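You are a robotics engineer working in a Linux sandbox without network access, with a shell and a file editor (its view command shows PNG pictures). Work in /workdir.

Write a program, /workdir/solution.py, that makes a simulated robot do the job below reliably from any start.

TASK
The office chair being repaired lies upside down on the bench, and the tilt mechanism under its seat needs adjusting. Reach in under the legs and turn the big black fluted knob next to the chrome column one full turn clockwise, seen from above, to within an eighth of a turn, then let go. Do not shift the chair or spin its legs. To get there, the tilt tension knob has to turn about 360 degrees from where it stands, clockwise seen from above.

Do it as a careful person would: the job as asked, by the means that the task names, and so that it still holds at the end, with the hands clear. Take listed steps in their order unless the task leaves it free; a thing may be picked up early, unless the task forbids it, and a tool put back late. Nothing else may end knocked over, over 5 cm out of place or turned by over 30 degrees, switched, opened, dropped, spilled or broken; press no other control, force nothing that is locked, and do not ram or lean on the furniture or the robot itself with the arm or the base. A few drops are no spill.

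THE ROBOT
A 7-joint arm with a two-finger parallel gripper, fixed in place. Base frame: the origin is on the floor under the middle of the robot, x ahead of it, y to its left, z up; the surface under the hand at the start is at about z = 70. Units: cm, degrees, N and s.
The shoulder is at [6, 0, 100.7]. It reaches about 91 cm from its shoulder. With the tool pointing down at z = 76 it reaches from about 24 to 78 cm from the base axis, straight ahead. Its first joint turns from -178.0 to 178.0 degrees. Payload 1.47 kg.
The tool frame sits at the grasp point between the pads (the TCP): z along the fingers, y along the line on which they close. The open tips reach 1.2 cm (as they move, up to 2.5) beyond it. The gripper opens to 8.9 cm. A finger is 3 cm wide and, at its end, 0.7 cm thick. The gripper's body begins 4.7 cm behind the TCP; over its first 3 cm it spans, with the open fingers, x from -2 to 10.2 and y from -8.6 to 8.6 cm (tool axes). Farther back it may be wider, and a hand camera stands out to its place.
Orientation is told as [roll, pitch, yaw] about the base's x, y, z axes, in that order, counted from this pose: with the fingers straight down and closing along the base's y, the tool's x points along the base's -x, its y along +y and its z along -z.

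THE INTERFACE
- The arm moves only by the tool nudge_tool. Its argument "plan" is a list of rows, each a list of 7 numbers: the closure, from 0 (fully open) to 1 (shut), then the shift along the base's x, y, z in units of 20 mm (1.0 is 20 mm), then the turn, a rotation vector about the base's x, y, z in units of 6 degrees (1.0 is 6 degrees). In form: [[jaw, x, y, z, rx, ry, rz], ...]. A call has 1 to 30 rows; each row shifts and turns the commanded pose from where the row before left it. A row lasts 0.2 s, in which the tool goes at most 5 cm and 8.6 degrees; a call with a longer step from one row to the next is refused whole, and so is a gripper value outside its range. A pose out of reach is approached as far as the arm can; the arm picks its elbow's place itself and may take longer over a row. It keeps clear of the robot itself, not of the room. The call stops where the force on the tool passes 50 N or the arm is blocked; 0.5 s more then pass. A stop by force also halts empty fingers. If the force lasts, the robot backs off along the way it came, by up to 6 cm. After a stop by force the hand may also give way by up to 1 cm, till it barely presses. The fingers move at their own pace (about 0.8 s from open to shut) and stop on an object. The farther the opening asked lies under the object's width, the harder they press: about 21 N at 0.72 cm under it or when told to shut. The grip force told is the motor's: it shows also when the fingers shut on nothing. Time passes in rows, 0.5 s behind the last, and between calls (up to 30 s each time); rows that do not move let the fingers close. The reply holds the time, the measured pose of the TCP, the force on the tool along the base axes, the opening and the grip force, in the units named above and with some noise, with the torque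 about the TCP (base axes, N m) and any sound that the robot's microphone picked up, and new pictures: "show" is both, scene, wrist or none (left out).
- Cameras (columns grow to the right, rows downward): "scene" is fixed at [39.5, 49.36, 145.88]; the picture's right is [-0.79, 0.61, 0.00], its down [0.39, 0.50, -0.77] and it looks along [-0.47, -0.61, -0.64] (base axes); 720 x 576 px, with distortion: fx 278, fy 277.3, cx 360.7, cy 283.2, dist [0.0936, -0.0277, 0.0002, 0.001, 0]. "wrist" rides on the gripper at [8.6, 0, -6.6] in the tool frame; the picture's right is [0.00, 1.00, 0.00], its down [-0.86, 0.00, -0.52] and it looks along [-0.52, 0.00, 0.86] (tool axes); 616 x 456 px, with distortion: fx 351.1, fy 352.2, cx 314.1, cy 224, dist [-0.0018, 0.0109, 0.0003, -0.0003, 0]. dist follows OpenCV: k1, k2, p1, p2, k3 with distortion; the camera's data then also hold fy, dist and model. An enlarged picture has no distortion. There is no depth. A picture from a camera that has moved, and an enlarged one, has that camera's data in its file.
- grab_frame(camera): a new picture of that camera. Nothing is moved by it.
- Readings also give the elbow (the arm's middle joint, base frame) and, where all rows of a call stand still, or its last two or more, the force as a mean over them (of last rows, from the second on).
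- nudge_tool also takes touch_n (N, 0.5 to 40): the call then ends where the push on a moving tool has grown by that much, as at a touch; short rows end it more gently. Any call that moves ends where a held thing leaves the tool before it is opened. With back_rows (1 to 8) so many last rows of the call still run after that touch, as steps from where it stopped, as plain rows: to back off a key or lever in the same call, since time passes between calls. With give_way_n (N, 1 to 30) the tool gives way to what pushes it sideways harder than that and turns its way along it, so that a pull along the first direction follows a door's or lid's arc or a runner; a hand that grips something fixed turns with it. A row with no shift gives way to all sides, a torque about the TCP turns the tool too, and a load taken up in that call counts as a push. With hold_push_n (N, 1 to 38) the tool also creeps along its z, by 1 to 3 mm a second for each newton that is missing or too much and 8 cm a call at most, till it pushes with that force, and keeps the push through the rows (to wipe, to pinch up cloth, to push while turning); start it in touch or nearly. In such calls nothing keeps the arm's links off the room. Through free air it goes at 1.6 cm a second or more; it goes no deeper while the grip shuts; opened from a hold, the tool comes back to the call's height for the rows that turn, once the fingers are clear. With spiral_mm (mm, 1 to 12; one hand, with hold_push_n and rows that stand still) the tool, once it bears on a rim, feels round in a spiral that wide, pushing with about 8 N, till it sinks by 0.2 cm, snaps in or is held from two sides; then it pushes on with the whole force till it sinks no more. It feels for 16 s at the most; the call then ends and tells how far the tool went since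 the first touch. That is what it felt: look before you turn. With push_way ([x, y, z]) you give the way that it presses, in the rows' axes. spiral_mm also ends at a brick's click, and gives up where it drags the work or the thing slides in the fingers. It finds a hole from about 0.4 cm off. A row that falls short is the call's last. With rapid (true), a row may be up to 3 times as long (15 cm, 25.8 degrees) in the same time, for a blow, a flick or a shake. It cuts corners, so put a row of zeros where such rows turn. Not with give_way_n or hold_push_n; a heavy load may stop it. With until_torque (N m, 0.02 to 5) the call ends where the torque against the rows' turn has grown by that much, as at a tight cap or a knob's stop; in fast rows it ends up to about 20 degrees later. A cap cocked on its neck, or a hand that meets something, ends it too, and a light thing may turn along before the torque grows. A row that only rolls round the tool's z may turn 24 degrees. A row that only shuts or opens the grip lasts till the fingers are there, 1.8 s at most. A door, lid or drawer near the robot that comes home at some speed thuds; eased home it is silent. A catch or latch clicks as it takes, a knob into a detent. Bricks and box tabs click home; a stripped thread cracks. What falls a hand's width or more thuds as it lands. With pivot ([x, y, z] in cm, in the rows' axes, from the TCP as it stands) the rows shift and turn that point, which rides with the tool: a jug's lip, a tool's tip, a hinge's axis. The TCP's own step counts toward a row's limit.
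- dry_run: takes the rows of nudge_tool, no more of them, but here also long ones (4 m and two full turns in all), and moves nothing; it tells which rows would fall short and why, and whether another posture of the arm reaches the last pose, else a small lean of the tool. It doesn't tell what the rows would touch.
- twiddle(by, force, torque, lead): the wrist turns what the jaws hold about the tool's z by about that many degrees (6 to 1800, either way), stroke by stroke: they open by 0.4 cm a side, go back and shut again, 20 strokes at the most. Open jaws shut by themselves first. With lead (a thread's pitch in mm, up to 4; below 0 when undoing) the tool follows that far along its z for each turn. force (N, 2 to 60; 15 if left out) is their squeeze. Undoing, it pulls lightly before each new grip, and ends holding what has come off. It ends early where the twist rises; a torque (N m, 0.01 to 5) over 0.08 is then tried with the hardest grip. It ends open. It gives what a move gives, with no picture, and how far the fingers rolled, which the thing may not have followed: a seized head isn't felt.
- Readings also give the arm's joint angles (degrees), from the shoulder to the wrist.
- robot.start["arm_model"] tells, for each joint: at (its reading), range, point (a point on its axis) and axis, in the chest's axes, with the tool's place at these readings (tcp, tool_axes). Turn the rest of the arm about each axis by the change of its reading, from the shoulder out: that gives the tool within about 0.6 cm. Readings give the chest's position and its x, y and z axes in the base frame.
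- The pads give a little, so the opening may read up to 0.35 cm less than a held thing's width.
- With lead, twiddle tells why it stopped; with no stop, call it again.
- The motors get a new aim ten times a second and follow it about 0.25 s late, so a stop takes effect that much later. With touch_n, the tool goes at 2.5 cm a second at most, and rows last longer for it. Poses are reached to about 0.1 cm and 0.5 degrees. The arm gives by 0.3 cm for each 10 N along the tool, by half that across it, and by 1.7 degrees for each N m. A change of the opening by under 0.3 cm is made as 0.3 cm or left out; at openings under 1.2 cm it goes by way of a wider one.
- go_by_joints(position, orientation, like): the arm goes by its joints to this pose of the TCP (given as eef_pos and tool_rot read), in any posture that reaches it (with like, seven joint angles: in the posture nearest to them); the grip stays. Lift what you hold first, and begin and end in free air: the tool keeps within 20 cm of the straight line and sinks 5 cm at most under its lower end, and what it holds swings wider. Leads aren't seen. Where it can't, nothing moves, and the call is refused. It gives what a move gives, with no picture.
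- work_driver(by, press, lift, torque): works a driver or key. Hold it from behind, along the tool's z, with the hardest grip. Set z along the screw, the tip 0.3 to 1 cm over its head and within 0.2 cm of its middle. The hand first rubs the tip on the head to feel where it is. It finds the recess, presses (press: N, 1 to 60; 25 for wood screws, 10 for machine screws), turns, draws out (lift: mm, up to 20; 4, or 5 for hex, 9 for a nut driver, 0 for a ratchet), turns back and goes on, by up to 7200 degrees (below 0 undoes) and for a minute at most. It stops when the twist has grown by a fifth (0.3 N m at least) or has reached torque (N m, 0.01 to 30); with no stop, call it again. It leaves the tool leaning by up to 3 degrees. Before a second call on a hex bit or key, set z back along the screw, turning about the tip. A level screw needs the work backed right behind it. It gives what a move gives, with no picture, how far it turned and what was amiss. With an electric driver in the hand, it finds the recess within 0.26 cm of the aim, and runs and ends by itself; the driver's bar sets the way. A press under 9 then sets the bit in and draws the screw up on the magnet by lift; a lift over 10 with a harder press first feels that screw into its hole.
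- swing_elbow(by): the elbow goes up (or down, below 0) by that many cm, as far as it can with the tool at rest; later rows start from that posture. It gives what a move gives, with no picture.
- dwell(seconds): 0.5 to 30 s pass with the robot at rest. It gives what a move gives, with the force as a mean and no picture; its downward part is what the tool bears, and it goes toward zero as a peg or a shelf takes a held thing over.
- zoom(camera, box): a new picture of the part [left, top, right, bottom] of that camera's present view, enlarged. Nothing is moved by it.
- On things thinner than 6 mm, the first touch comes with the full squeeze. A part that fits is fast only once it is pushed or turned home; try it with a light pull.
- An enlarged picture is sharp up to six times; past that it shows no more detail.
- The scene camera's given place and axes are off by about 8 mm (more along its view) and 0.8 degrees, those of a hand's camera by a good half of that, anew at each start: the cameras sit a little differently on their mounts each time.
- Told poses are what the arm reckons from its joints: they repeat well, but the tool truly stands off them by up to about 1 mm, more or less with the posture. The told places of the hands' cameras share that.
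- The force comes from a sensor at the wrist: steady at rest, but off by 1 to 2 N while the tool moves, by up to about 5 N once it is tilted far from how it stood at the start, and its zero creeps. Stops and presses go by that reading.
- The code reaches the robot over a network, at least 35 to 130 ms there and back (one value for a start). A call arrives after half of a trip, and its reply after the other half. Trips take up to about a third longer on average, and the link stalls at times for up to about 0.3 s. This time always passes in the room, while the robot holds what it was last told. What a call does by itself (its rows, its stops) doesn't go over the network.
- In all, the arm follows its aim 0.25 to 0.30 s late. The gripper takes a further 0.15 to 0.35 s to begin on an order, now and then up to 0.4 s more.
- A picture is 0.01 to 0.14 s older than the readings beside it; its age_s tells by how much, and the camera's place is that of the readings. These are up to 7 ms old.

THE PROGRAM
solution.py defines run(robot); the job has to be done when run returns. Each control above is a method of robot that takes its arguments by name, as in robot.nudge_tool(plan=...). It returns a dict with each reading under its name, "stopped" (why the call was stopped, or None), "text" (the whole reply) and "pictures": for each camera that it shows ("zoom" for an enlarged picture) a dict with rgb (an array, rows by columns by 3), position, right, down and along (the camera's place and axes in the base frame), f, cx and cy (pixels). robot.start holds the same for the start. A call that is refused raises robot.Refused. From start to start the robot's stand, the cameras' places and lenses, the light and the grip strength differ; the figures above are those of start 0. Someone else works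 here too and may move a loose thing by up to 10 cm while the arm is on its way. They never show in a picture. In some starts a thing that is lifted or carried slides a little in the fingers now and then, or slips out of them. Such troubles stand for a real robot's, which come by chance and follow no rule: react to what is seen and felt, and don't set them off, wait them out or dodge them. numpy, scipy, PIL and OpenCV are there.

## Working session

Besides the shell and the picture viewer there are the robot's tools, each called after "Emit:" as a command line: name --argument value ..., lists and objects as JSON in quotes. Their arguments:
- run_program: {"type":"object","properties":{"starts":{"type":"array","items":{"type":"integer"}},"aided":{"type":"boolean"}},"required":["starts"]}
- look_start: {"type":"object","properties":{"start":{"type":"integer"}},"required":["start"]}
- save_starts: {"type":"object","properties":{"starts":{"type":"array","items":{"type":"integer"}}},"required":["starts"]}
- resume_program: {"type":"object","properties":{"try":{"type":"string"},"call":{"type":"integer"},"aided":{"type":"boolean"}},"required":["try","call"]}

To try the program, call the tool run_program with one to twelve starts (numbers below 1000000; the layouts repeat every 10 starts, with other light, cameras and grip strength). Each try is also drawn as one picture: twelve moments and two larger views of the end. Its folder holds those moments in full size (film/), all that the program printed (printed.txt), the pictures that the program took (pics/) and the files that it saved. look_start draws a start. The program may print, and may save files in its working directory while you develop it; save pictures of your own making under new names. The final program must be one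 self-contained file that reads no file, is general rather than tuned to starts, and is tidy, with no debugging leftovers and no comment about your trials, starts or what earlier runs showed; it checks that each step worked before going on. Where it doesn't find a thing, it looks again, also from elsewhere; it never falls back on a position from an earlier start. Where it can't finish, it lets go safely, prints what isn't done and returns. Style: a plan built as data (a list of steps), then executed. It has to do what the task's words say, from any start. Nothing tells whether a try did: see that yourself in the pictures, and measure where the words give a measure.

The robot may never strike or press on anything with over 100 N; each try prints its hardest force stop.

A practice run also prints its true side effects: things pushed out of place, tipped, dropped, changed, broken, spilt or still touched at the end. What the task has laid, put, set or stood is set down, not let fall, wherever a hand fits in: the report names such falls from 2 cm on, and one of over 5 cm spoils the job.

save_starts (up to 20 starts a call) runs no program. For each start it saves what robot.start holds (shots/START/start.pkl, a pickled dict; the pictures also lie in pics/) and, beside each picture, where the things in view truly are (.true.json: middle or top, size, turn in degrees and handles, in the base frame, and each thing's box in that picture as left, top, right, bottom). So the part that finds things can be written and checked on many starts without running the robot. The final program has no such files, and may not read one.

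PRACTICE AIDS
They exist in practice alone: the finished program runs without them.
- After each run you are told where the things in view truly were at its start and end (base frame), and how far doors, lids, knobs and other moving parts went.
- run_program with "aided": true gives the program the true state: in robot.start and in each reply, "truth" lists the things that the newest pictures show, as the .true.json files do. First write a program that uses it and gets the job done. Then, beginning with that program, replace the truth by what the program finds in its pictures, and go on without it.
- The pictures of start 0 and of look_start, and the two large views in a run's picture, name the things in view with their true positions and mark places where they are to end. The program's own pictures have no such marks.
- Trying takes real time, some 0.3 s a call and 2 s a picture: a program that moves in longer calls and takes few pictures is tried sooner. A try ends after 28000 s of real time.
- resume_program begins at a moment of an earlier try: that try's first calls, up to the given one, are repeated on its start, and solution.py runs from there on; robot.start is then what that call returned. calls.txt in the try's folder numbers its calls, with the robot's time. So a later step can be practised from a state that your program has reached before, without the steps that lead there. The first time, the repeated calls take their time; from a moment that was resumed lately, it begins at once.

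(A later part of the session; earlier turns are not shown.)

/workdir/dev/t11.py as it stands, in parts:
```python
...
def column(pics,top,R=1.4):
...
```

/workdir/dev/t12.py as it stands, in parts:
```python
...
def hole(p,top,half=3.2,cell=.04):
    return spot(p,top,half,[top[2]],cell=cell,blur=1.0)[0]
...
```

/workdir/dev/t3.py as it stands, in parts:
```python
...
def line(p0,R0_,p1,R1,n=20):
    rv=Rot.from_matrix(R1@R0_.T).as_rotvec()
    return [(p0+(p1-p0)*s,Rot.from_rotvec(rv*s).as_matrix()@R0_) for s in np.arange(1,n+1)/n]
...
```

```bash
cd /workdir; cat > dev/main.py <<'E'
"""Turn the tilt tension knob of an upturned office chair one full turn clockwise.

The hand camera finds the knob by the hole in its top and by the column beside it. The hand
reaches in under the legs, takes the knob from the side and turns it in short strokes about the
knob's own axis. After each stroke the flutes show how far the knob has really gone.

Units are cm, degrees and N. A heading is an angle about the base's z, anticlockwise from its x.
"""
import cv2
import numpy as np
from scipy.spatial.transform import Rotation

UP = np.array([0.0, 0.0, 1.0])
TOOL_DOWN = np.diag([-1.0, 1.0, -1.0])
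OPEN, SHUT = 0.0, 1.0

# The knob and the column.
HOLE_RADIUS = 0.65
FACE_RADIUS = 1.6
BARREL_RADIUS = 3.0
FLUTES = 6
FLUTE_RING = (1.7, 2.3)
GRIP_WIDTH = (5.0, 7.5)
COLUMN_RADIUS = 1.4
COLUMN_DISTANCE = (5.5, 13.0)

# The search: rounds of (tool tilt, headings), all with the hand drawn in close to the robot.
SEARCH = [
    (15, [0, -30, -60, 30, 60, -90, 90]),
    (25, [75, 45, 15, -15, -45, -75]),
    (8, [-90, -60, -30, 0, 30, 60, 90]),
]
SURVEY_TILT = 15
SURVEY_PANS = (-9, 9, 0)

# The way in: (distance short of the knob's axis, height over its top, tool tilt).
STATIONS = [(24.0, 3.8, 15), (14.0, 0.8, 22), (7.0, -1.2, 40)]
GRIP = (0.8, -2.4, 40)

# The turn.
GOAL = 360.0
GOAL_TOLERANCE = 6.0
STROKE = 40.0
COLUMN_ANGLE = 80.0
MOST_STROKES = 30
TOUCH = 8.0
TURN_GUARDS = {"touch_n": 15.0, "until_torque": 1.2}
ATTEMPTS = 4


class Setback(Exception):
    """A step has not worked."""


# ---------------------------------------------------------------------------------- geometry

def level(heading):
    """The horizontal unit vector of a heading, or of each of an array of them."""
    angle = np.radians(heading)
    return np.stack([np.cos(angle), np.sin(angle), np.zeros_like(angle)], axis=-1)


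def heading_of(vector):
    return float(np.degrees(np.arctan2(vector[1], vector[0])))


def wrap(angle, period=360.0):
    return (angle + period / 2) % period - period / 2


def yaw(angle):
    return Rotation.from_euler("z", angle, degrees=True).as_matrix()


def tool_axes(heading, tilt):
    """Fingers along the heading and tilted down, closing sideways, with the camera on top."""
    cos, sin = np.cos(np.radians(tilt)), np.sin(np.radians(tilt))
    x, z = level(heading) * sin + UP * cos, level(heading) * cos - UP * sin
    return np.column_stack([x, np.cross(z, x), z])


def turn_between(axes, new_axes):
    return Rotation.from_matrix(new_axes @ axes.T).as_rotvec(degrees=True)


# ------------------------------------------------------------------------------------ vision

def sample(picture, points, blur=0.6):
    """The colours at a grid of points in the base frame, and which of them are in view."""
    offset = points - picture["position"]
    depth = np.maximum(offset @ picture["along"], 1e-3)
    x, y = offset @ picture["right"] / depth, offset @ picture["down"] / depth
    k1, k2, p1, p2, k3 = picture.get("dist", np.zeros(5))
    r2 = np.minimum(x * x + y * y, 4.0)
    gain = 1 + r2 * (k1 + r2 * (k2 + r2 * k3))
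    x, y = (x * gain + 2 * p1 * x * y + p2 * (r2 + 2 * x * x),
            y * gain + 2 * p2 * x * y + p1 * (r2 + 2 * y * y))
    u = (picture["cx"] + picture["f"] * x).astype(np.float32)
    v = (picture["cy"] + picture.get("fy", picture["f"]) * y).astype(np.float32)
    rgb = cv2.GaussianBlur(picture["rgb"].astype(np.float32), (0, 0), blur)
    seen = (u >= 0) & (v >= 0) & (u <= rgb.shape[1] - 1) & (v <= rgb.shape[0] - 1)
    return cv2.remap(rgb, u, v, cv2.INTER_LINEAR, borderMode=cv2.BORDER_REPLICATE), seen


def brightness(picture, points):
    colours, seen = sample(picture, points)
    return colours.mean(axis=-1), seen


def hole_match(view, cell):
    """How well each place in a plan view correlates with a plain face round a dark hole."""
    n = int(FACE_RADIUS / cell)
    radius = cell * np.hypot(*np.mgrid[-n:n + 1, -n:n + 1])
    disc = (radius <= FACE_RADIUS) / np.sum(radius <= FACE_RADIUS)
    face = np.clip((radius - HOLE_RADIUS) / 0.3 + 0.5, 0, 1)
    face -= np.sum(disc * face)
    face /= np.sqrt(np.sum(disc * face ** 2))
    mean = cv2.filter2D(view, -1, disc)
    variance = np.maximum(cv2.filter2D(view * view, -1, disc) - mean ** 2, 0)
    return cv2.filter2D(view, -1, disc * face) / np.sqrt(variance + (0.03 * mean + 0.5) ** 2)


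def on_black_barrel(picture, top):
    """Whether the place tops something dark and colourless that is as wide as the knob."""
    facing = heading_of(picture["position"] - top)
    rim = top + BARREL_RADIUS * level(facing + np.linspace(-50, 50, 15))
    colours, seen = sample(picture, rim - np.linspace(1.5, 4.0, 8)[:, None, None] * UP)
    if seen.mean() < 0.25:
        return False
    barrel = np.percentile(colours[seen], 80, axis=0)
    face, _ = brightness(picture, top + 1.2 * level(np.arange(0.0, 360, 15))[None])
    return barrel.mean() < min(130, face.mean()) and np.ptp(barrel) < 0.45 * barrel.max() + 5


def knob_tops(picture, centre, reach, heights, cell, least):
    """The places round the centre, at these heights, that look like the knob's top: best first."""
    steps = np.arange(-reach - FACE_RADIUS, reach + FACE_RADIUS, cell)
    x, y = np.meshgrid(centre[0] + steps, centre[1] + steps)
    margin = np.ones((int(1.5 * FACE_RADIUS / cell),) * 2, np.uint8)
    found = []
    for height in heights:
        points = np.dstack([x, y, np.full_like(x, height)])
        view, seen = brightness(picture, points)
        match = hole_match(view, cell) * cv2.erode(seen.astype(np.uint8), margin, borderValue=0)
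        peaks = (match >= least) & (match == cv2.dilate(match, margin))
        found += zip(match[peaks], points[peaks])
    return [top for _, top in sorted(found, key=lambda peak: -peak[0])]


def search_picture(picture):
    """Possible knob tops anywhere ahead; the size of the hole gives a first idea of the range."""
    ahead = picture["position"] + 30 * level(heading_of(picture["along"]))
    heights = picture["position"][2] - np.geomspace(8, 34, 16)
    tops = knob_tops(picture, ahead, 30, heights, 0.13, 0.82)
    return [top for top in tops if on_black_barrel(picture, top)]


def triangulate(pictures, points):
    """The point nearest to the lines of sight, and the most by which one of them misses it."""
    eyes = np.array([picture["position"] for picture in pictures])
    sights = np.array(points) - eyes
    sights /= np.linalg.norm(sights, axis=1, keepdims=True)
    across = np.eye(3) - sights[:, :, None] * sights[:, None, :]
    point = np.linalg.lstsq(across.sum(axis=0), np.einsum("nij,nj->i", across, eyes), rcond=None)[0]
    return point, np.linalg.norm(np.einsum("nij,nj->ni", across, point - eyes), axis=1).max()


def upright_edges(picture, places, side):
    """How clearly an upright edge runs at each of the places, across the direction `side`."""
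    points = places[:, None] + np.linspace(-4, 6, 21)[:, None] * UP
    (left, seen_left), (right, seen_right), (low, _), (high, _) = (
        brightness(picture, points + 0.15 * way)
        for way in (side[:, None], -side[:, None], -UP, UP))
    across, along = np.abs(left - right), 1.5 * np.abs(low - high)
    clarity = (across - along) / (across + along + 0.04 * (left + right) + 2)
    seen = seen_left & seen_right
    return np.sum(clarity * seen, axis=1) / np.maximum(seen.sum(axis=1), 8)


def find_column(pictures, top):
    """The column beside a knob top: a rod with two upright edges in all pictures, or None."""
    steps = np.arange(-COLUMN_DISTANCE[1], COLUMN_DISTANCE[1], 0.2)
    x, y = np.meshgrid(steps, steps)
    ring = (np.hypot(x, y) > COLUMN_DISTANCE[0]) & (np.hypot(x, y) < COLUMN_DISTANCE[1])
    places = top + np.column_stack([x[ring], y[ring], np.zeros(ring.sum())])
    score = np.zeros(len(places))
    for picture in pictures:
        side = np.cross(UP, places - picture["position"])
        side /= np.linalg.norm(side, axis=1, keepdims=True)
        edges = [upright_edges(picture, places + way * COLUMN_RADIUS * side, side)
                 for way in (-1, 1)]
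        score += (np.min(edges, axis=0) + np.mean(edges, axis=0)) / (2 * len(pictures))
    return places[score.argmax()] if score.max() > 0.15 else None


def flute_angle(picture, top):
    """The clockwise angle of the flutes round the top, seen from above, or None if unclear."""
    headings = np.arange(0.0, 360, 2)
    radii = np.linspace(*FLUTE_RING, 13)
    view, seen = brightness(picture, top + radii[:, None, None] * level(headings))
    whole = seen.all(axis=0)
    if whole.mean() < 0.6:
        return None
    angles = np.radians(headings[whole])
    waves = [wave(n * angles) for n in (FLUTES, 1, 2) for wave in (np.cos, np.sin)]
    profile = np.log(view + 5).mean(axis=0)[whole]
    fit = np.linalg.lstsq(np.column_stack(waves + [np.ones_like(angles)]), profile, rcond=None)[0]
    if np.hypot(fit[0], fit[1]) < 0.03:
        return None
    return -np.degrees(np.arctan2(fit[1], fit[0])) / FLUTES


# --------------------------------------------------------------------------------------- arm

class Arm:
    """Checked moves on top of the robot's controls."""

    def __init__(self, robot):
        self.robot = robot
        self.readings = robot.start
        self.jaw = OPEN
        self.chest = np.array(robot.start["chest position"])
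        self.chest_axes = np.array(robot.start["chest axes"]).T
        self.model = robot.start["arm_model"]
        self.shoulder = self.chest + self.chest_axes @ self.model["point"][0]

    @property
    def position(self):
        return np.array(self.readings["eef_pos"])

    @property
    def axes(self):
        told = Rotation.from_euler("xyz", self.readings["tool_rot"], degrees=True)
        return told.as_matrix() @ TOOL_DOWN

    @property
    def heading(self):
        return heading_of(self.axes[:, 2])

    @property
    def joints(self):
        return np.array(self.readings["joint angles"])

    def look(self):
        return self.robot.grab_frame(camera="wrist")["pictures"]["wrist"]

    def pose_at(self, joints):
        """The tool's position and axes at these joint angles."""
        position, axes = np.array(self.model["tcp"]), np.array(self.model["tool_axes"]).T
        chain = zip(joints - np.array(self.model["at"]), self.model["point"], self.model["axis"])
        for change, point, axis in reversed(list(chain)):
            turn = Rotation.from_rotvec(change * np.array(axis), degrees=True).as_matrix()
            position, axes = point + turn @ (position - point), turn @ axes
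        return self.chest + self.chest_axes @ position, self.chest_axes @ axes

    def nudge(self, shift, turn, rows, **options):
        row = [self.jaw] + (np.r_[shift / 2, turn / 6] / rows).tolist()
        self.readings = self.robot.nudge_tool(plan=[row] * rows, **options)

    def check_pose(self, position, axes):
        miss = np.linalg.norm(position - self.position)
        lean = np.linalg.norm(turn_between(self.axes, axes))
        if miss > 0.7 or lean > 3:
            reason = self.readings["stopped"] or "no stop was reported"
            raise Setback(f"the hand ended {miss:.1f} cm and {lean:.0f} degrees off ({reason})")

    def glide(self, position, axes):
        """Go straight to a pose, stopping at a touch."""
        shift, turn = position - self.position, turn_between(self.axes, axes)
        rows = int(max(np.linalg.norm(shift) / 2, np.linalg.norm(turn) / 5)) + 1
        self.nudge(shift, turn, min(rows, 30), touch_n=TOUCH)
        self.check_pose(position, axes)

    def take_posture(self, joints):
        """Go to a posture in short hops, so that the hand keeps to the joints' own line."""
        start = self.joints
        hops = int(np.abs(joints - start).max() / 45) + 1
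        for posture in np.linspace(start, joints, hops + 1)[1:]:
            position, axes = self.pose_at(posture)
            told = Rotation.from_matrix(axes @ TOOL_DOWN).as_euler("xyz", degrees=True)
            try:
                self.readings = self.robot.go_by_joints(
                    position=position.tolist(), orientation=told.tolist(), like=posture.tolist())
            except self.robot.Refused:
                self.glide(position, axes)
            self.check_pose(position, axes)

    def look_out(self, heading, tilt):
        """Face a heading with the arm folded, so that the hand stays short of the work."""
        self.take_posture(np.array([heading, -2, 0, 171, 0, tilt - 79, 0]))

    def set_jaw(self, closure):
        self.jaw = closure
        self.nudge(np.zeros(3), np.zeros(3), 1)

    def swing(self, axis, angle):
        """Carry the hand clockwise round an upright axis; tell how far it got."""
        before = self.heading
        pivot = (axis - self.position) * [1, 1, 0]
        self.nudge(np.zeros(3), -angle * UP, int(abs(angle) / 5) + 1,
                   pivot=pivot.tolist(), **TURN_GUARDS)
        return wrap(before - self.heading)


# --------------------------------------------------------------------------------------- job

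class Job:
    """The steps of the job, and what they have found out so far."""

    def __init__(self, robot):
        self.arm = Arm(robot)
        self.top = None           # the middle of the knob's top
        self.sightings = []       # (picture, where it shows the top)
        self.column = None
        self.entry = None         # the heading along which the hand goes in
        self.sweep = None         # the headings at which a full stroke begins and ends
        self.bias = np.zeros(3)   # the camera's error over the knob, in the heading's axes
        self.trail = []           # the poses that lead back out
        self.flutes = None        # their angle when last seen
        self.carried = 0.0        # the hand's turn with the knob since then
        self.turned = 0.0

    def pose(self, station, heading):
        short, height, tilt = station
        return self.top - short * level(heading) + height * UP, tool_axes(heading, tilt)

    def sight_top(self, reach, least=0.7):
        """A new picture and the knob's top in it, or None where it is not near its known place."""
        for _ in range(2):
            picture = self.arm.look()
            tops = knob_tops(picture, self.top, reach, [self.top[2]], 0.05, least)
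            if tops:
                return picture, tops[0]
        return None

    def locate(self):
        """Place the knob and the column by all sightings, which have to agree."""
        pictures, points = zip(*self.sightings)
        self.top, miss = triangulate(pictures, points)
        if miss > 0.8:
            raise Setback(f"the views of the knob disagree by {miss:.1f} cm")
        self.column = find_column(pictures, self.top)
        if self.column is None:
            raise Setback("no column shows beside the knob")

    def clear_of_column(self, heading, margin=0.0):
        """The nearest heading at which the column stands ahead of the gripper's body."""
        off = wrap(heading - heading_of(self.column - self.top))
        return heading - off + np.clip(off, margin - COLUMN_ANGLE, COLUMN_ANGLE - margin)

    def lower_hand(self):
        """Draw the hand down and in, then level it, so that it passes under the castors."""
        arm = self.arm
        heading = heading_of(arm.position - arm.shoulder)
        arm.set_jaw(OPEN)
        tucked = arm.joints
        tucked[1], tucked[3] = min(tucked[1], -19), 147
        tucked[5] += (arm.joints - tucked)[[1, 3]].sum()
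        arm.take_posture(tucked)
        arm.look_out(heading, SURVEY_TILT)

    def survey(self, guess):
        """Look at a possible knob from three places, to fix it and the column in space."""
        self.top, self.sightings = guess, []
        facing = heading_of(guess - self.arm.shoulder)
        for pan in SURVEY_PANS:
            self.arm.look_out(facing + pan, SURVEY_TILT)
            sighting = self.sight_top(5.0)
            if sighting is None:
                raise Setback("the knob does not show from another side")
            self.sightings.append(sighting)
        self.locate()

    def find_knob(self):
        views = [(heading, tilt) for tilt, headings in SEARCH for heading in headings]
        for view in [(self.arm.heading, SURVEY_TILT)] + views:
            self.arm.look_out(*view)
            for guess in search_picture(self.arm.look())[:1]:
                try:
                    return self.survey(guess)
                except Setback as setback:
                    print(f"Looking on: {setback}.")
        raise Setback("the knob is nowhere to be seen")

    def reach_in(self, station):
        """Go on to the next station under the legs, and see that the knob is still in place."""
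        if not self.trail:
            self.entry = heading_of(self.top - self.arm.shoulder)
        self.trail.append((self.arm.position, self.arm.axes))
        self.arm.glide(*self.pose(station, self.entry))
        sighting = self.sight_top(2.5)
        if sighting is None:
            raise Setback("the knob is no longer where it was")
        self.sightings.append(sighting)
        self.locate()

    def sight_from_above(self, heading):
        self.arm.glide(*self.pose(GRIP, heading))
        sighting = self.sight_top(1.5, least=0.6)
        if sighting is None:
            raise Setback("the knob does not show between the fingers")
        return sighting

    def centre(self):
        """Try the stroke with open fingers. The camera's error turns along and so comes out."""
        self.trail.append((self.arm.position, self.arm.axes))
        middle = self.clear_of_column(self.entry, STROKE / 2)
        self.sweep = first, last = middle + STROKE / 2, middle - STROKE / 2
        (_, at_last), (_, at_first) = self.sight_from_above(last), self.sight_from_above(first)
        self.bias[:2] = np.linalg.solve((yaw(first) - yaw(last))[:2, :2], (at_first - at_last)[:2])
        if np.linalg.norm(self.bias) > 1.5:
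            raise Setback("the knob did not stay in place while the hand swung round it")
        self.top = at_first - yaw(first) @ self.bias

    def read_knob(self):
        """From the stroke's beginning, see how far the knob has turned; tell the gain."""
        picture, top = self.sight_from_above(self.sweep[0])
        flutes = flute_angle(picture, top)
        if flutes is None:
            raise Setback("the knob's flutes cannot be made out")
        gain = 0.0
        if self.flutes is not None:
            half = self.carried / 2
            gain = half + wrap(flutes - self.flutes - half, 360 / FLUTES)
        self.turned += gain
        self.flutes, self.carried = flutes, 0.0
        shift = top - yaw(self.sweep[0]) @ self.bias - self.top
        if np.linalg.norm(shift) > 0.6:
            raise Setback(f"the knob has shifted by {np.linalg.norm(shift):.1f} cm")
        return gain

    def stroke(self, angle):
        arm = self.arm
        arm.set_jaw(SHUT)
        if not GRIP_WIDTH[0] < arm.readings["opening"] < GRIP_WIDTH[1]:
            raise Setback(f"the fingers shut to {arm.readings['opening']} cm, not on the knob")
        self.carried += arm.swing(self.top, angle)
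        self.let_go()

    def turn_knob(self, goal):
        self.read_knob()
        idle = 0
        for _ in range(MOST_STROKES):
            if self.turned > goal - GOAL_TOLERANCE:
                return
            angle = min(STROKE, goal - self.turned)
            self.stroke(angle)
            idle = idle + 1 if self.read_knob() < angle / 4 else 0
            if idle == 3:
                break
        raise Setback("the knob does not follow the hand")

    def let_go(self):
        for _ in range(2):
            self.arm.set_jaw(OPEN)
            if self.arm.readings["opening"] > GRIP_WIDTH[1] + 0.5:
                return
        raise Setback("the fingers do not open")

    def withdraw(self):
        """Let go and leave by the way that the hand came."""
        self.let_go()
        while self.trail:
            self.arm.glide(*self.trail[-1])
            self.trail.pop()


# -------------------------------------------------------------------------------------- plan

PREPARE = [("lower the hand", Job.lower_hand)]
WORK = [
    ("find the knob and the column", Job.find_knob),
    *[("reach in under the legs", Job.reach_in, station) for station in STATIONS],
    ("put the fingers round the knob", Job.reach_in, GRIP),
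    ("centre on the knob's axis", Job.centre),
    ("turn the knob", Job.turn_knob, GOAL),
]
LEAVE = [("let go and draw the hand out", Job.withdraw)]


def execute(job, steps):
    """Carry the steps out in order, up to the first that fails; tell whether all worked."""
    for name, action, *arguments in steps:
        try:
            action(job, *arguments)
        except (Setback, job.arm.robot.Refused) as setback:
            print(f"Could not {name}: {setback}.")
            return False
    return True


def run(robot):
    job = Job(robot)
    done, clear = False, execute(job, PREPARE)
    for _ in range(ATTEMPTS):
        if clear and not done:
            done = execute(job, WORK)
            clear = execute(job, LEAVE) or execute(job, LEAVE)
    print(f"{'Done' if done else 'Not done'}: the knob has turned "
          f"{job.turned + job.carried:.0f} of {GOAL:.0f} degrees clockwise.")
    if not clear:
        print("Not done: the hand is open but could not be moved clear.")
E
cat > dev/wrap.py <<'E'


# ---- development wrapper ----
import pickle
_run = run
class _Spy:
    def __init__(s, robot):
        s._r = robot; s.start = robot.start; s.Refused = robot.Refused; s.log = [('start', robot.start)]; s.t = open('trace.txt', 'w')
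    def __getattr__(s, n):
        f = getattr(s._r, n)
        def call(**k):
            try: r = f(**k)
            except s.Refused as e:
                print(n, 'REFUSED', e, file=s.t, flush=True); raise
            s.log.append((n, r))
            kn = [(t.get('now'), t['centre']) for t in r.get('truth', []) if 'knob' in t['name']]
            if 'eef_pos' in r:
                print(n[:5], r['time'], r['eef_pos'], r['tool_rot'], 'F', r['wrist_force'], 'M', r['moment'], r['opening'], r['finger_force'], r['joint angles'], r['stopped'], kn, file=s.t, flush=True)
            else: print(n, kn, file=s.t, flush=True)
            return r
        return call
def run(robot):
    s = _Spy(robot)
    def trace(name):
        f = getattr(Job, name)
        def g(self, *a):
            try: return f(self, *a)
            finally:
                with np.printoptions(precision=2, suppress=True):
                    print('  >>', name, 'top', self.top, 'col', self.column, 'bias', self.bias, 'sweep', np.array(self.sweep or 0.), 'turned %.1f' % self.turned, file=s.t, flush=True)
        setattr(Job, name, g)
    for n in ('locate', 'read_knob'): trace(n)
    try: _run(s)
    finally: pickle.dump(s.log, open('log.pkl', 'wb'))
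E
cat > dev/t14.py <<'E'
import sys,pickle,time
from main import *
np.set_printoptions(precision=1,suppress=True,linewidth=200)
for run in sys.argv[1:]:
    L=pickle.load(open(f'../runs/{run}/log.pkl','rb'))
    K=[np.array(x['centre']) for t,r in L for x in r.get('truth',[]) if 'knob' in x['name']][0]+[0,0,3.2]
    class R: start=L[0][1]
    A=Arm(R)
    for t,r in L[1:]:
        if t=='joints' and 0: print(A.pose_at(np.array(r['joint angles']))[0]-r['eef_pos'])
        if 'wrist' not in r.get('pictures',{}):continue
        p=r['pictures']['wrist']
        if t in('pan','s0'):
            t0=time.time();c=search_picture(p);print(run,t,len(c),[x-K for x in c[:2]],round(time.time()-t0,1))
        if t in('back','in') and 'eef_pos' in r:
            now=[x['now'] for x in r['truth'] if 'knob' in x['name']][0]
            top=knob_tops(p,K,1.5,[K[2]],.05,.6)[0]
            print(t,top-K,round(wrap(flute_angle(p,top)-now,60),1))
    r=L[-1][1];p,Rm=A.pose_at(np.array(r['joint angles']));A.readings=r;print('fk',p-A.position,turn_between(Rm,A.axes))
E
cd dev; python3 t14.py 005_start19 004_start3
```

```text
005_start19 pan 0 [] 1.5
005_start19 pan 0 [] 1.1
005_start19 pan 0 [] 1.0
005_start19 pan 0 [] 1.1
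005_start19 pan 7 [array([ 2.8,  0.3, -1.6]), array([-0.9, -0. ,  0.3])] 1.1
005_start19 pan 0 [] 1.0
005_start19 pan 0 [] 1.0
005_start19 s0 7 [array([ 2.6,  0.3, -1.5]), array([-1.1,  0. ,  0.4])] 1.2
in [ 0.2 -0.   0. ] -25.8
back [ 0.2 -0.1  0. ] -26.2
back [ 0.2 -0.   0. ] -26.8
back [ 0.2 -0.   0. ] -25.5
back [0.2 0.  0. ] -26.7
back [ 0.2 -0.1  0. ] -27.1
back [ 0.2 -0.   0. ] -27.5
fk [0.  0.  0.1] [-0.   0.1 -0. ]
004_start3 s0 7 [array([ 2.3, -2.1, -1.5]), array([-0.4,  1.3,  0.4])] 1.2
back [-0.  0.  0.] 17.7
back [0.  0.1 0. ] 17.9
back [-0.   0.1  0. ] 16.6
back [-0. -0.  0.] 19.0
back [-0.1  0.   0. ] 17.7
back [0.  0.1 0. ] 18.5
back [0.  0.1 0. ] 17.3
back [-0.   0.1  0. ] 18.3
back [0.1 0.1 0. ] 19.0
fk [0. 0. 0.] [-0.1  0.  -0. ]
```

```bash
cd /workdir; cat dev/main.py dev/wrap.py > solution.py
```

```text
(no output)
```

Emit:
run_program --starts '[0,1,2]' --aided true

```text
start 0: the program ran to its end; ended at 158 s after 90 calls; force stops 0; side effects: none; picture: runs/006_start0/film.png
truly, at the start (base frame, cm): tilt tension knob middle [58.9, -66.3, 86.4], turned to 720.0 degrees (shut 0.0, open 2160.0); third castor wheel middle [41.0, -49.9, 124.5], turned to -0.0 degrees (shut 0.0, open 360.0); castor middle [41.2, -49.6, 122.9], turned -135.0 degrees; worn castor middle [26.0, -78.8, 122.9], turned -135.0 degrees; worn castor wheel middle [25.8, -79.1, 124.5], turned to -0.0 degrees (shut 0.0, open 360.0)
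truly, at the end (base frame, cm): tilt tension knob middle [58.9, -66.3, 86.4], turned to 1079.9 degrees (shut 0.0, open 2160.0); castor middle [41.2, -49.6, 122.9], turned -135.0 degrees; third castor wheel middle [41.0, -49.9, 124.5], turned to 0.0 degrees (shut 0.0, open 360.0); near left plate screw middle [53.2, -60.9, 76.7], turned -119.0 degrees; tool drawer middle [16.3, -42.6, 59.1], slid to 0.0 (shut 0.0, open 33.0)
truly, parts that move: tilt tension knob turns from 0 (shut) to 2160 (open) degrees: 720 at the start, 719.8 to 1079.9 on the way, 1079.9 at the end; third castor wheel turns from 0 (shut) to 360 (open) degrees: -0 at the start, -0 to -0 on the way, 0 at the end; worn castor wheel turns from 0 (shut) to 360 (open) degrees: -0 at the start, -0 to -0 on the way, -0 at the end; tool drawer slides from 0 (shut) to 330 (open) mm: 0 at the start, 0 to 0 on the way, 0 at the end; gas lift socket turns from 0 (shut) to 12 (open) degrees: -0 at the start, -0 to -0 on the way, -0 at the end; lever keeper screw turns from 0 (shut) to 1080 (open) degrees: 0 at the start, 0 to 0 on the way, 0 at the end; keeper tab washer turns from 0 (shut) to 180 (open) degrees: -0 at the start, -0 to -0 on the way, -0 at the end; gas lift column slides from 0 (shut) to 100 (open) mm: 69.2 at the start, 69.2 to 69.4 on the way, 69.4 at the end
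Done: the knob has turned 360 of 360 degrees clockwise.

start 1: the program ran to its end; ended at 133 s after 80 calls; force stops 0; side effects: none; picture: runs/006_start1/film.png
truly, at the start (base frame, cm): tilt tension knob middle [83.5, 4.7, 86.4], turned to 720.0 degrees (shut 0.0, open 2160.0); third castor wheel middle [59.2, 3.7, 124.5], turned to -0.0 degrees (shut 0.0, open 360.0); castor middle [59.2, 4.0, 122.9], turned -90.0 degrees; worn castor middle [69.1, -27.4, 122.9], turned -90.0 degrees; worn castor wheel middle [69.1, -27.7, 124.5], turned to -0.0 degrees (shut 0.0, open 360.0)
truly, at the end (base frame, cm): tilt tension knob middle [83.5, 4.7, 86.4], turned to 1074.1 degrees (shut 0.0, open 2160.0); castor middle [59.2, 4.0, 122.9], turned -90.0 degrees; third castor wheel middle [59.2, 3.7, 124.5], turned to 0.0 degrees (shut 0.0, open 360.0); near left plate screw middle [75.7, 4.6, 76.7], turned -75.0 degrees; gas lift column middle [85.8, -3.5, 109.0], slid to 6.94 (shut 0.0, open 10.0); gas lift socket middle [85.0, -0.7, 84.9], turned to -0.0 degrees (shut 0.0, open 12.0); lever keeper screw middle [81.6, -6.4, 79.2], turned to 0.0 degrees (shut 0.0, open 1080.0); keeper tab washer middle [81.9, -6.1, 78.9], turned to -0.0 degrees (shut 0.0, open 180.0); five-star base middle [85.8, -3.5, 116.8], turned to -0.0 degrees (shut 0.0, open 360.0); upturned chair seat middle [82.1, -2.1, 73.5], turned -75.0 degrees; tilt mechanism middle [85.7, -3.0, 79.3], turned -75.0 degrees; near right plate screw middle [81.0, -14.7, 76.7], turned -75.0 degrees; worn castor middle [69.1, -27.4, 122.9], turned -90.0 degrees; worn castor wheel middle [69.1, -27.7, 124.5], turned to 0.0 degrees (shut 0.0, open 360.0)
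truly, parts that move: tilt tension knob turns from 0 (shut) to 2160 (open) degrees: 720 at the start, 719.4 to 1074.1 on the way, 1074.1 at the end; third castor wheel turns from 0 (shut) to 360 (open) degrees: -0 at the start, -0 to -0 on the way, 0 at the end; worn castor wheel turns from 0 (shut) to 360 (open) degrees: -0 at the start, -0 to -0 on the way, 0 at the end; keeper tab washer turns from 0 (shut) to 180 (open) degrees: -0 at the start, -0 to -0 on the way, -0 at the end; gas lift column slides from 0 (shut) to 100 (open) mm: 69.2 at the start, 69.2 to 69.4 on the way, 69.4 at the end; gas lift socket turns from 0 (shut) to 12 (open) degrees: -0 at the start, -0 to -0 on the way, -0 at the end; five-star base turns from 0 (shut) to 360 (open) degrees: -0 at the start, -0 to -0 on the way, -0 at the end; lever keeper screw turns from 0 (shut) to 1080 (open) degrees: 0 at the start, 0 to 0 on the way, 0 at the end
Done: the knob has turned 355 of 360 degrees clockwise.

start 2: the program ran to its end; ended at 202 s after 107 calls; force stops 0; side effects: none; picture: runs/006_start2/film.png
truly, at the start (base frame, cm): tilt tension knob middle [83.5, -0.3, 86.4], turned to 720.0 degrees (shut 0.0, open 2160.0); castor middle [59.2, -1.0, 122.9], turned -90.0 degrees; third castor wheel middle [59.2, -1.3, 124.5], turned to -0.0 degrees (shut 0.0, open 360.0); five-star base middle [85.8, -8.5, 116.8], turned to -0.0 degrees (shut 0.0, open 360.0); gas lift column middle [85.8, -8.5, 109.0], slid to 6.92 (shut 0.0, open 10.0); castor middle [86.0, 18.1, 122.9], turned -90.0 degrees; fourth castor wheel middle [86.0, 17.8, 124.5], turned to -0.0 degrees (shut 0.0, open 360.0)
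truly, at the end (base frame, cm): tilt tension knob middle [83.5, -0.3, 86.4], turned to 1076.1 degrees (shut 0.0, open 2160.0); castor middle [59.2, -1.0, 122.9], turned -90.0 degrees; third castor wheel middle [59.2, -1.3, 124.5], turned to 0.0 degrees (shut 0.0, open 360.0); near left plate screw middle [75.7, -0.4, 76.7], turned -75.0 degrees; gas lift column middle [85.8, -8.5, 109.0], slid to 6.94 (shut 0.0, open 10.0); gas lift socket middle [85.0, -5.7, 84.9], turned to -0.0 degrees (shut 0.0, open 12.0); lever keeper screw middle [81.6, -11.4, 79.2], turned to 0.0 degrees (shut 0.0, open 1080.0); keeper tab washer middle [81.9, -11.1, 78.9], turned to -0.0 degrees (shut 0.0, open 180.0); five-star base middle [85.8, -8.5, 116.8], turned to -0.0 degrees (shut 0.0, open 360.0); upturned chair seat middle [82.1, -7.1, 73.5], turned -75.0 degrees; tilt mechanism middle [85.7, -8.0, 79.3], turned -75.0 degrees; near right plate screw middle [81.0, -19.7, 76.7], turned -75.0 degrees; tool drawer middle [36.7, -13.6, 59.1], slid to 0.0 (shut 0.0, open 33.0); worn castor middle [69.1, -32.4, 122.9], turned -90.0 degrees
truly, parts that move: tilt tension knob turns from 0 (shut) to 2160 (open) degrees: 720 at the start, 720 to 1076.1 on the way, 1076.1 at the end; third castor wheel turns from 0 (shut) to 360 (open) degrees: -0 at the start, -0 to -0 on the way, 0 at the end; five-star base turns from 0 (shut) to 360 (open) degrees: -0 at the start, -0 to -0 on the way, -0 at the end; gas lift column slides from 0 (shut) to 100 (open) mm: 69.2 at the start, 69.2 to 69.4 on the way, 69.4 at the end; fourth castor wheel turns from 0 (shut) to 360 (open) degrees: -0 at the start, -0 to -0 on the way, -0 at the end; gas lift socket turns from 0 (shut) to 12 (open) degrees: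 -0 at the start, -0 to -0 on the way, -0 at the end; lever keeper screw turns from 0 (shut) to 1080 (open) degrees: 0 at the start, 0 to 0 on the way, 0 at the end; keeper tab washer turns from 0 (shut) to 180 (open) degrees: -0 at the start, -0 to -0 on the way, -0 at the end
Could not turn the knob: the hand ended 0.8 cm and 1 degrees off (no stop was reported).
Done: the knob has turned 356 of 360 degrees clockwise.
```

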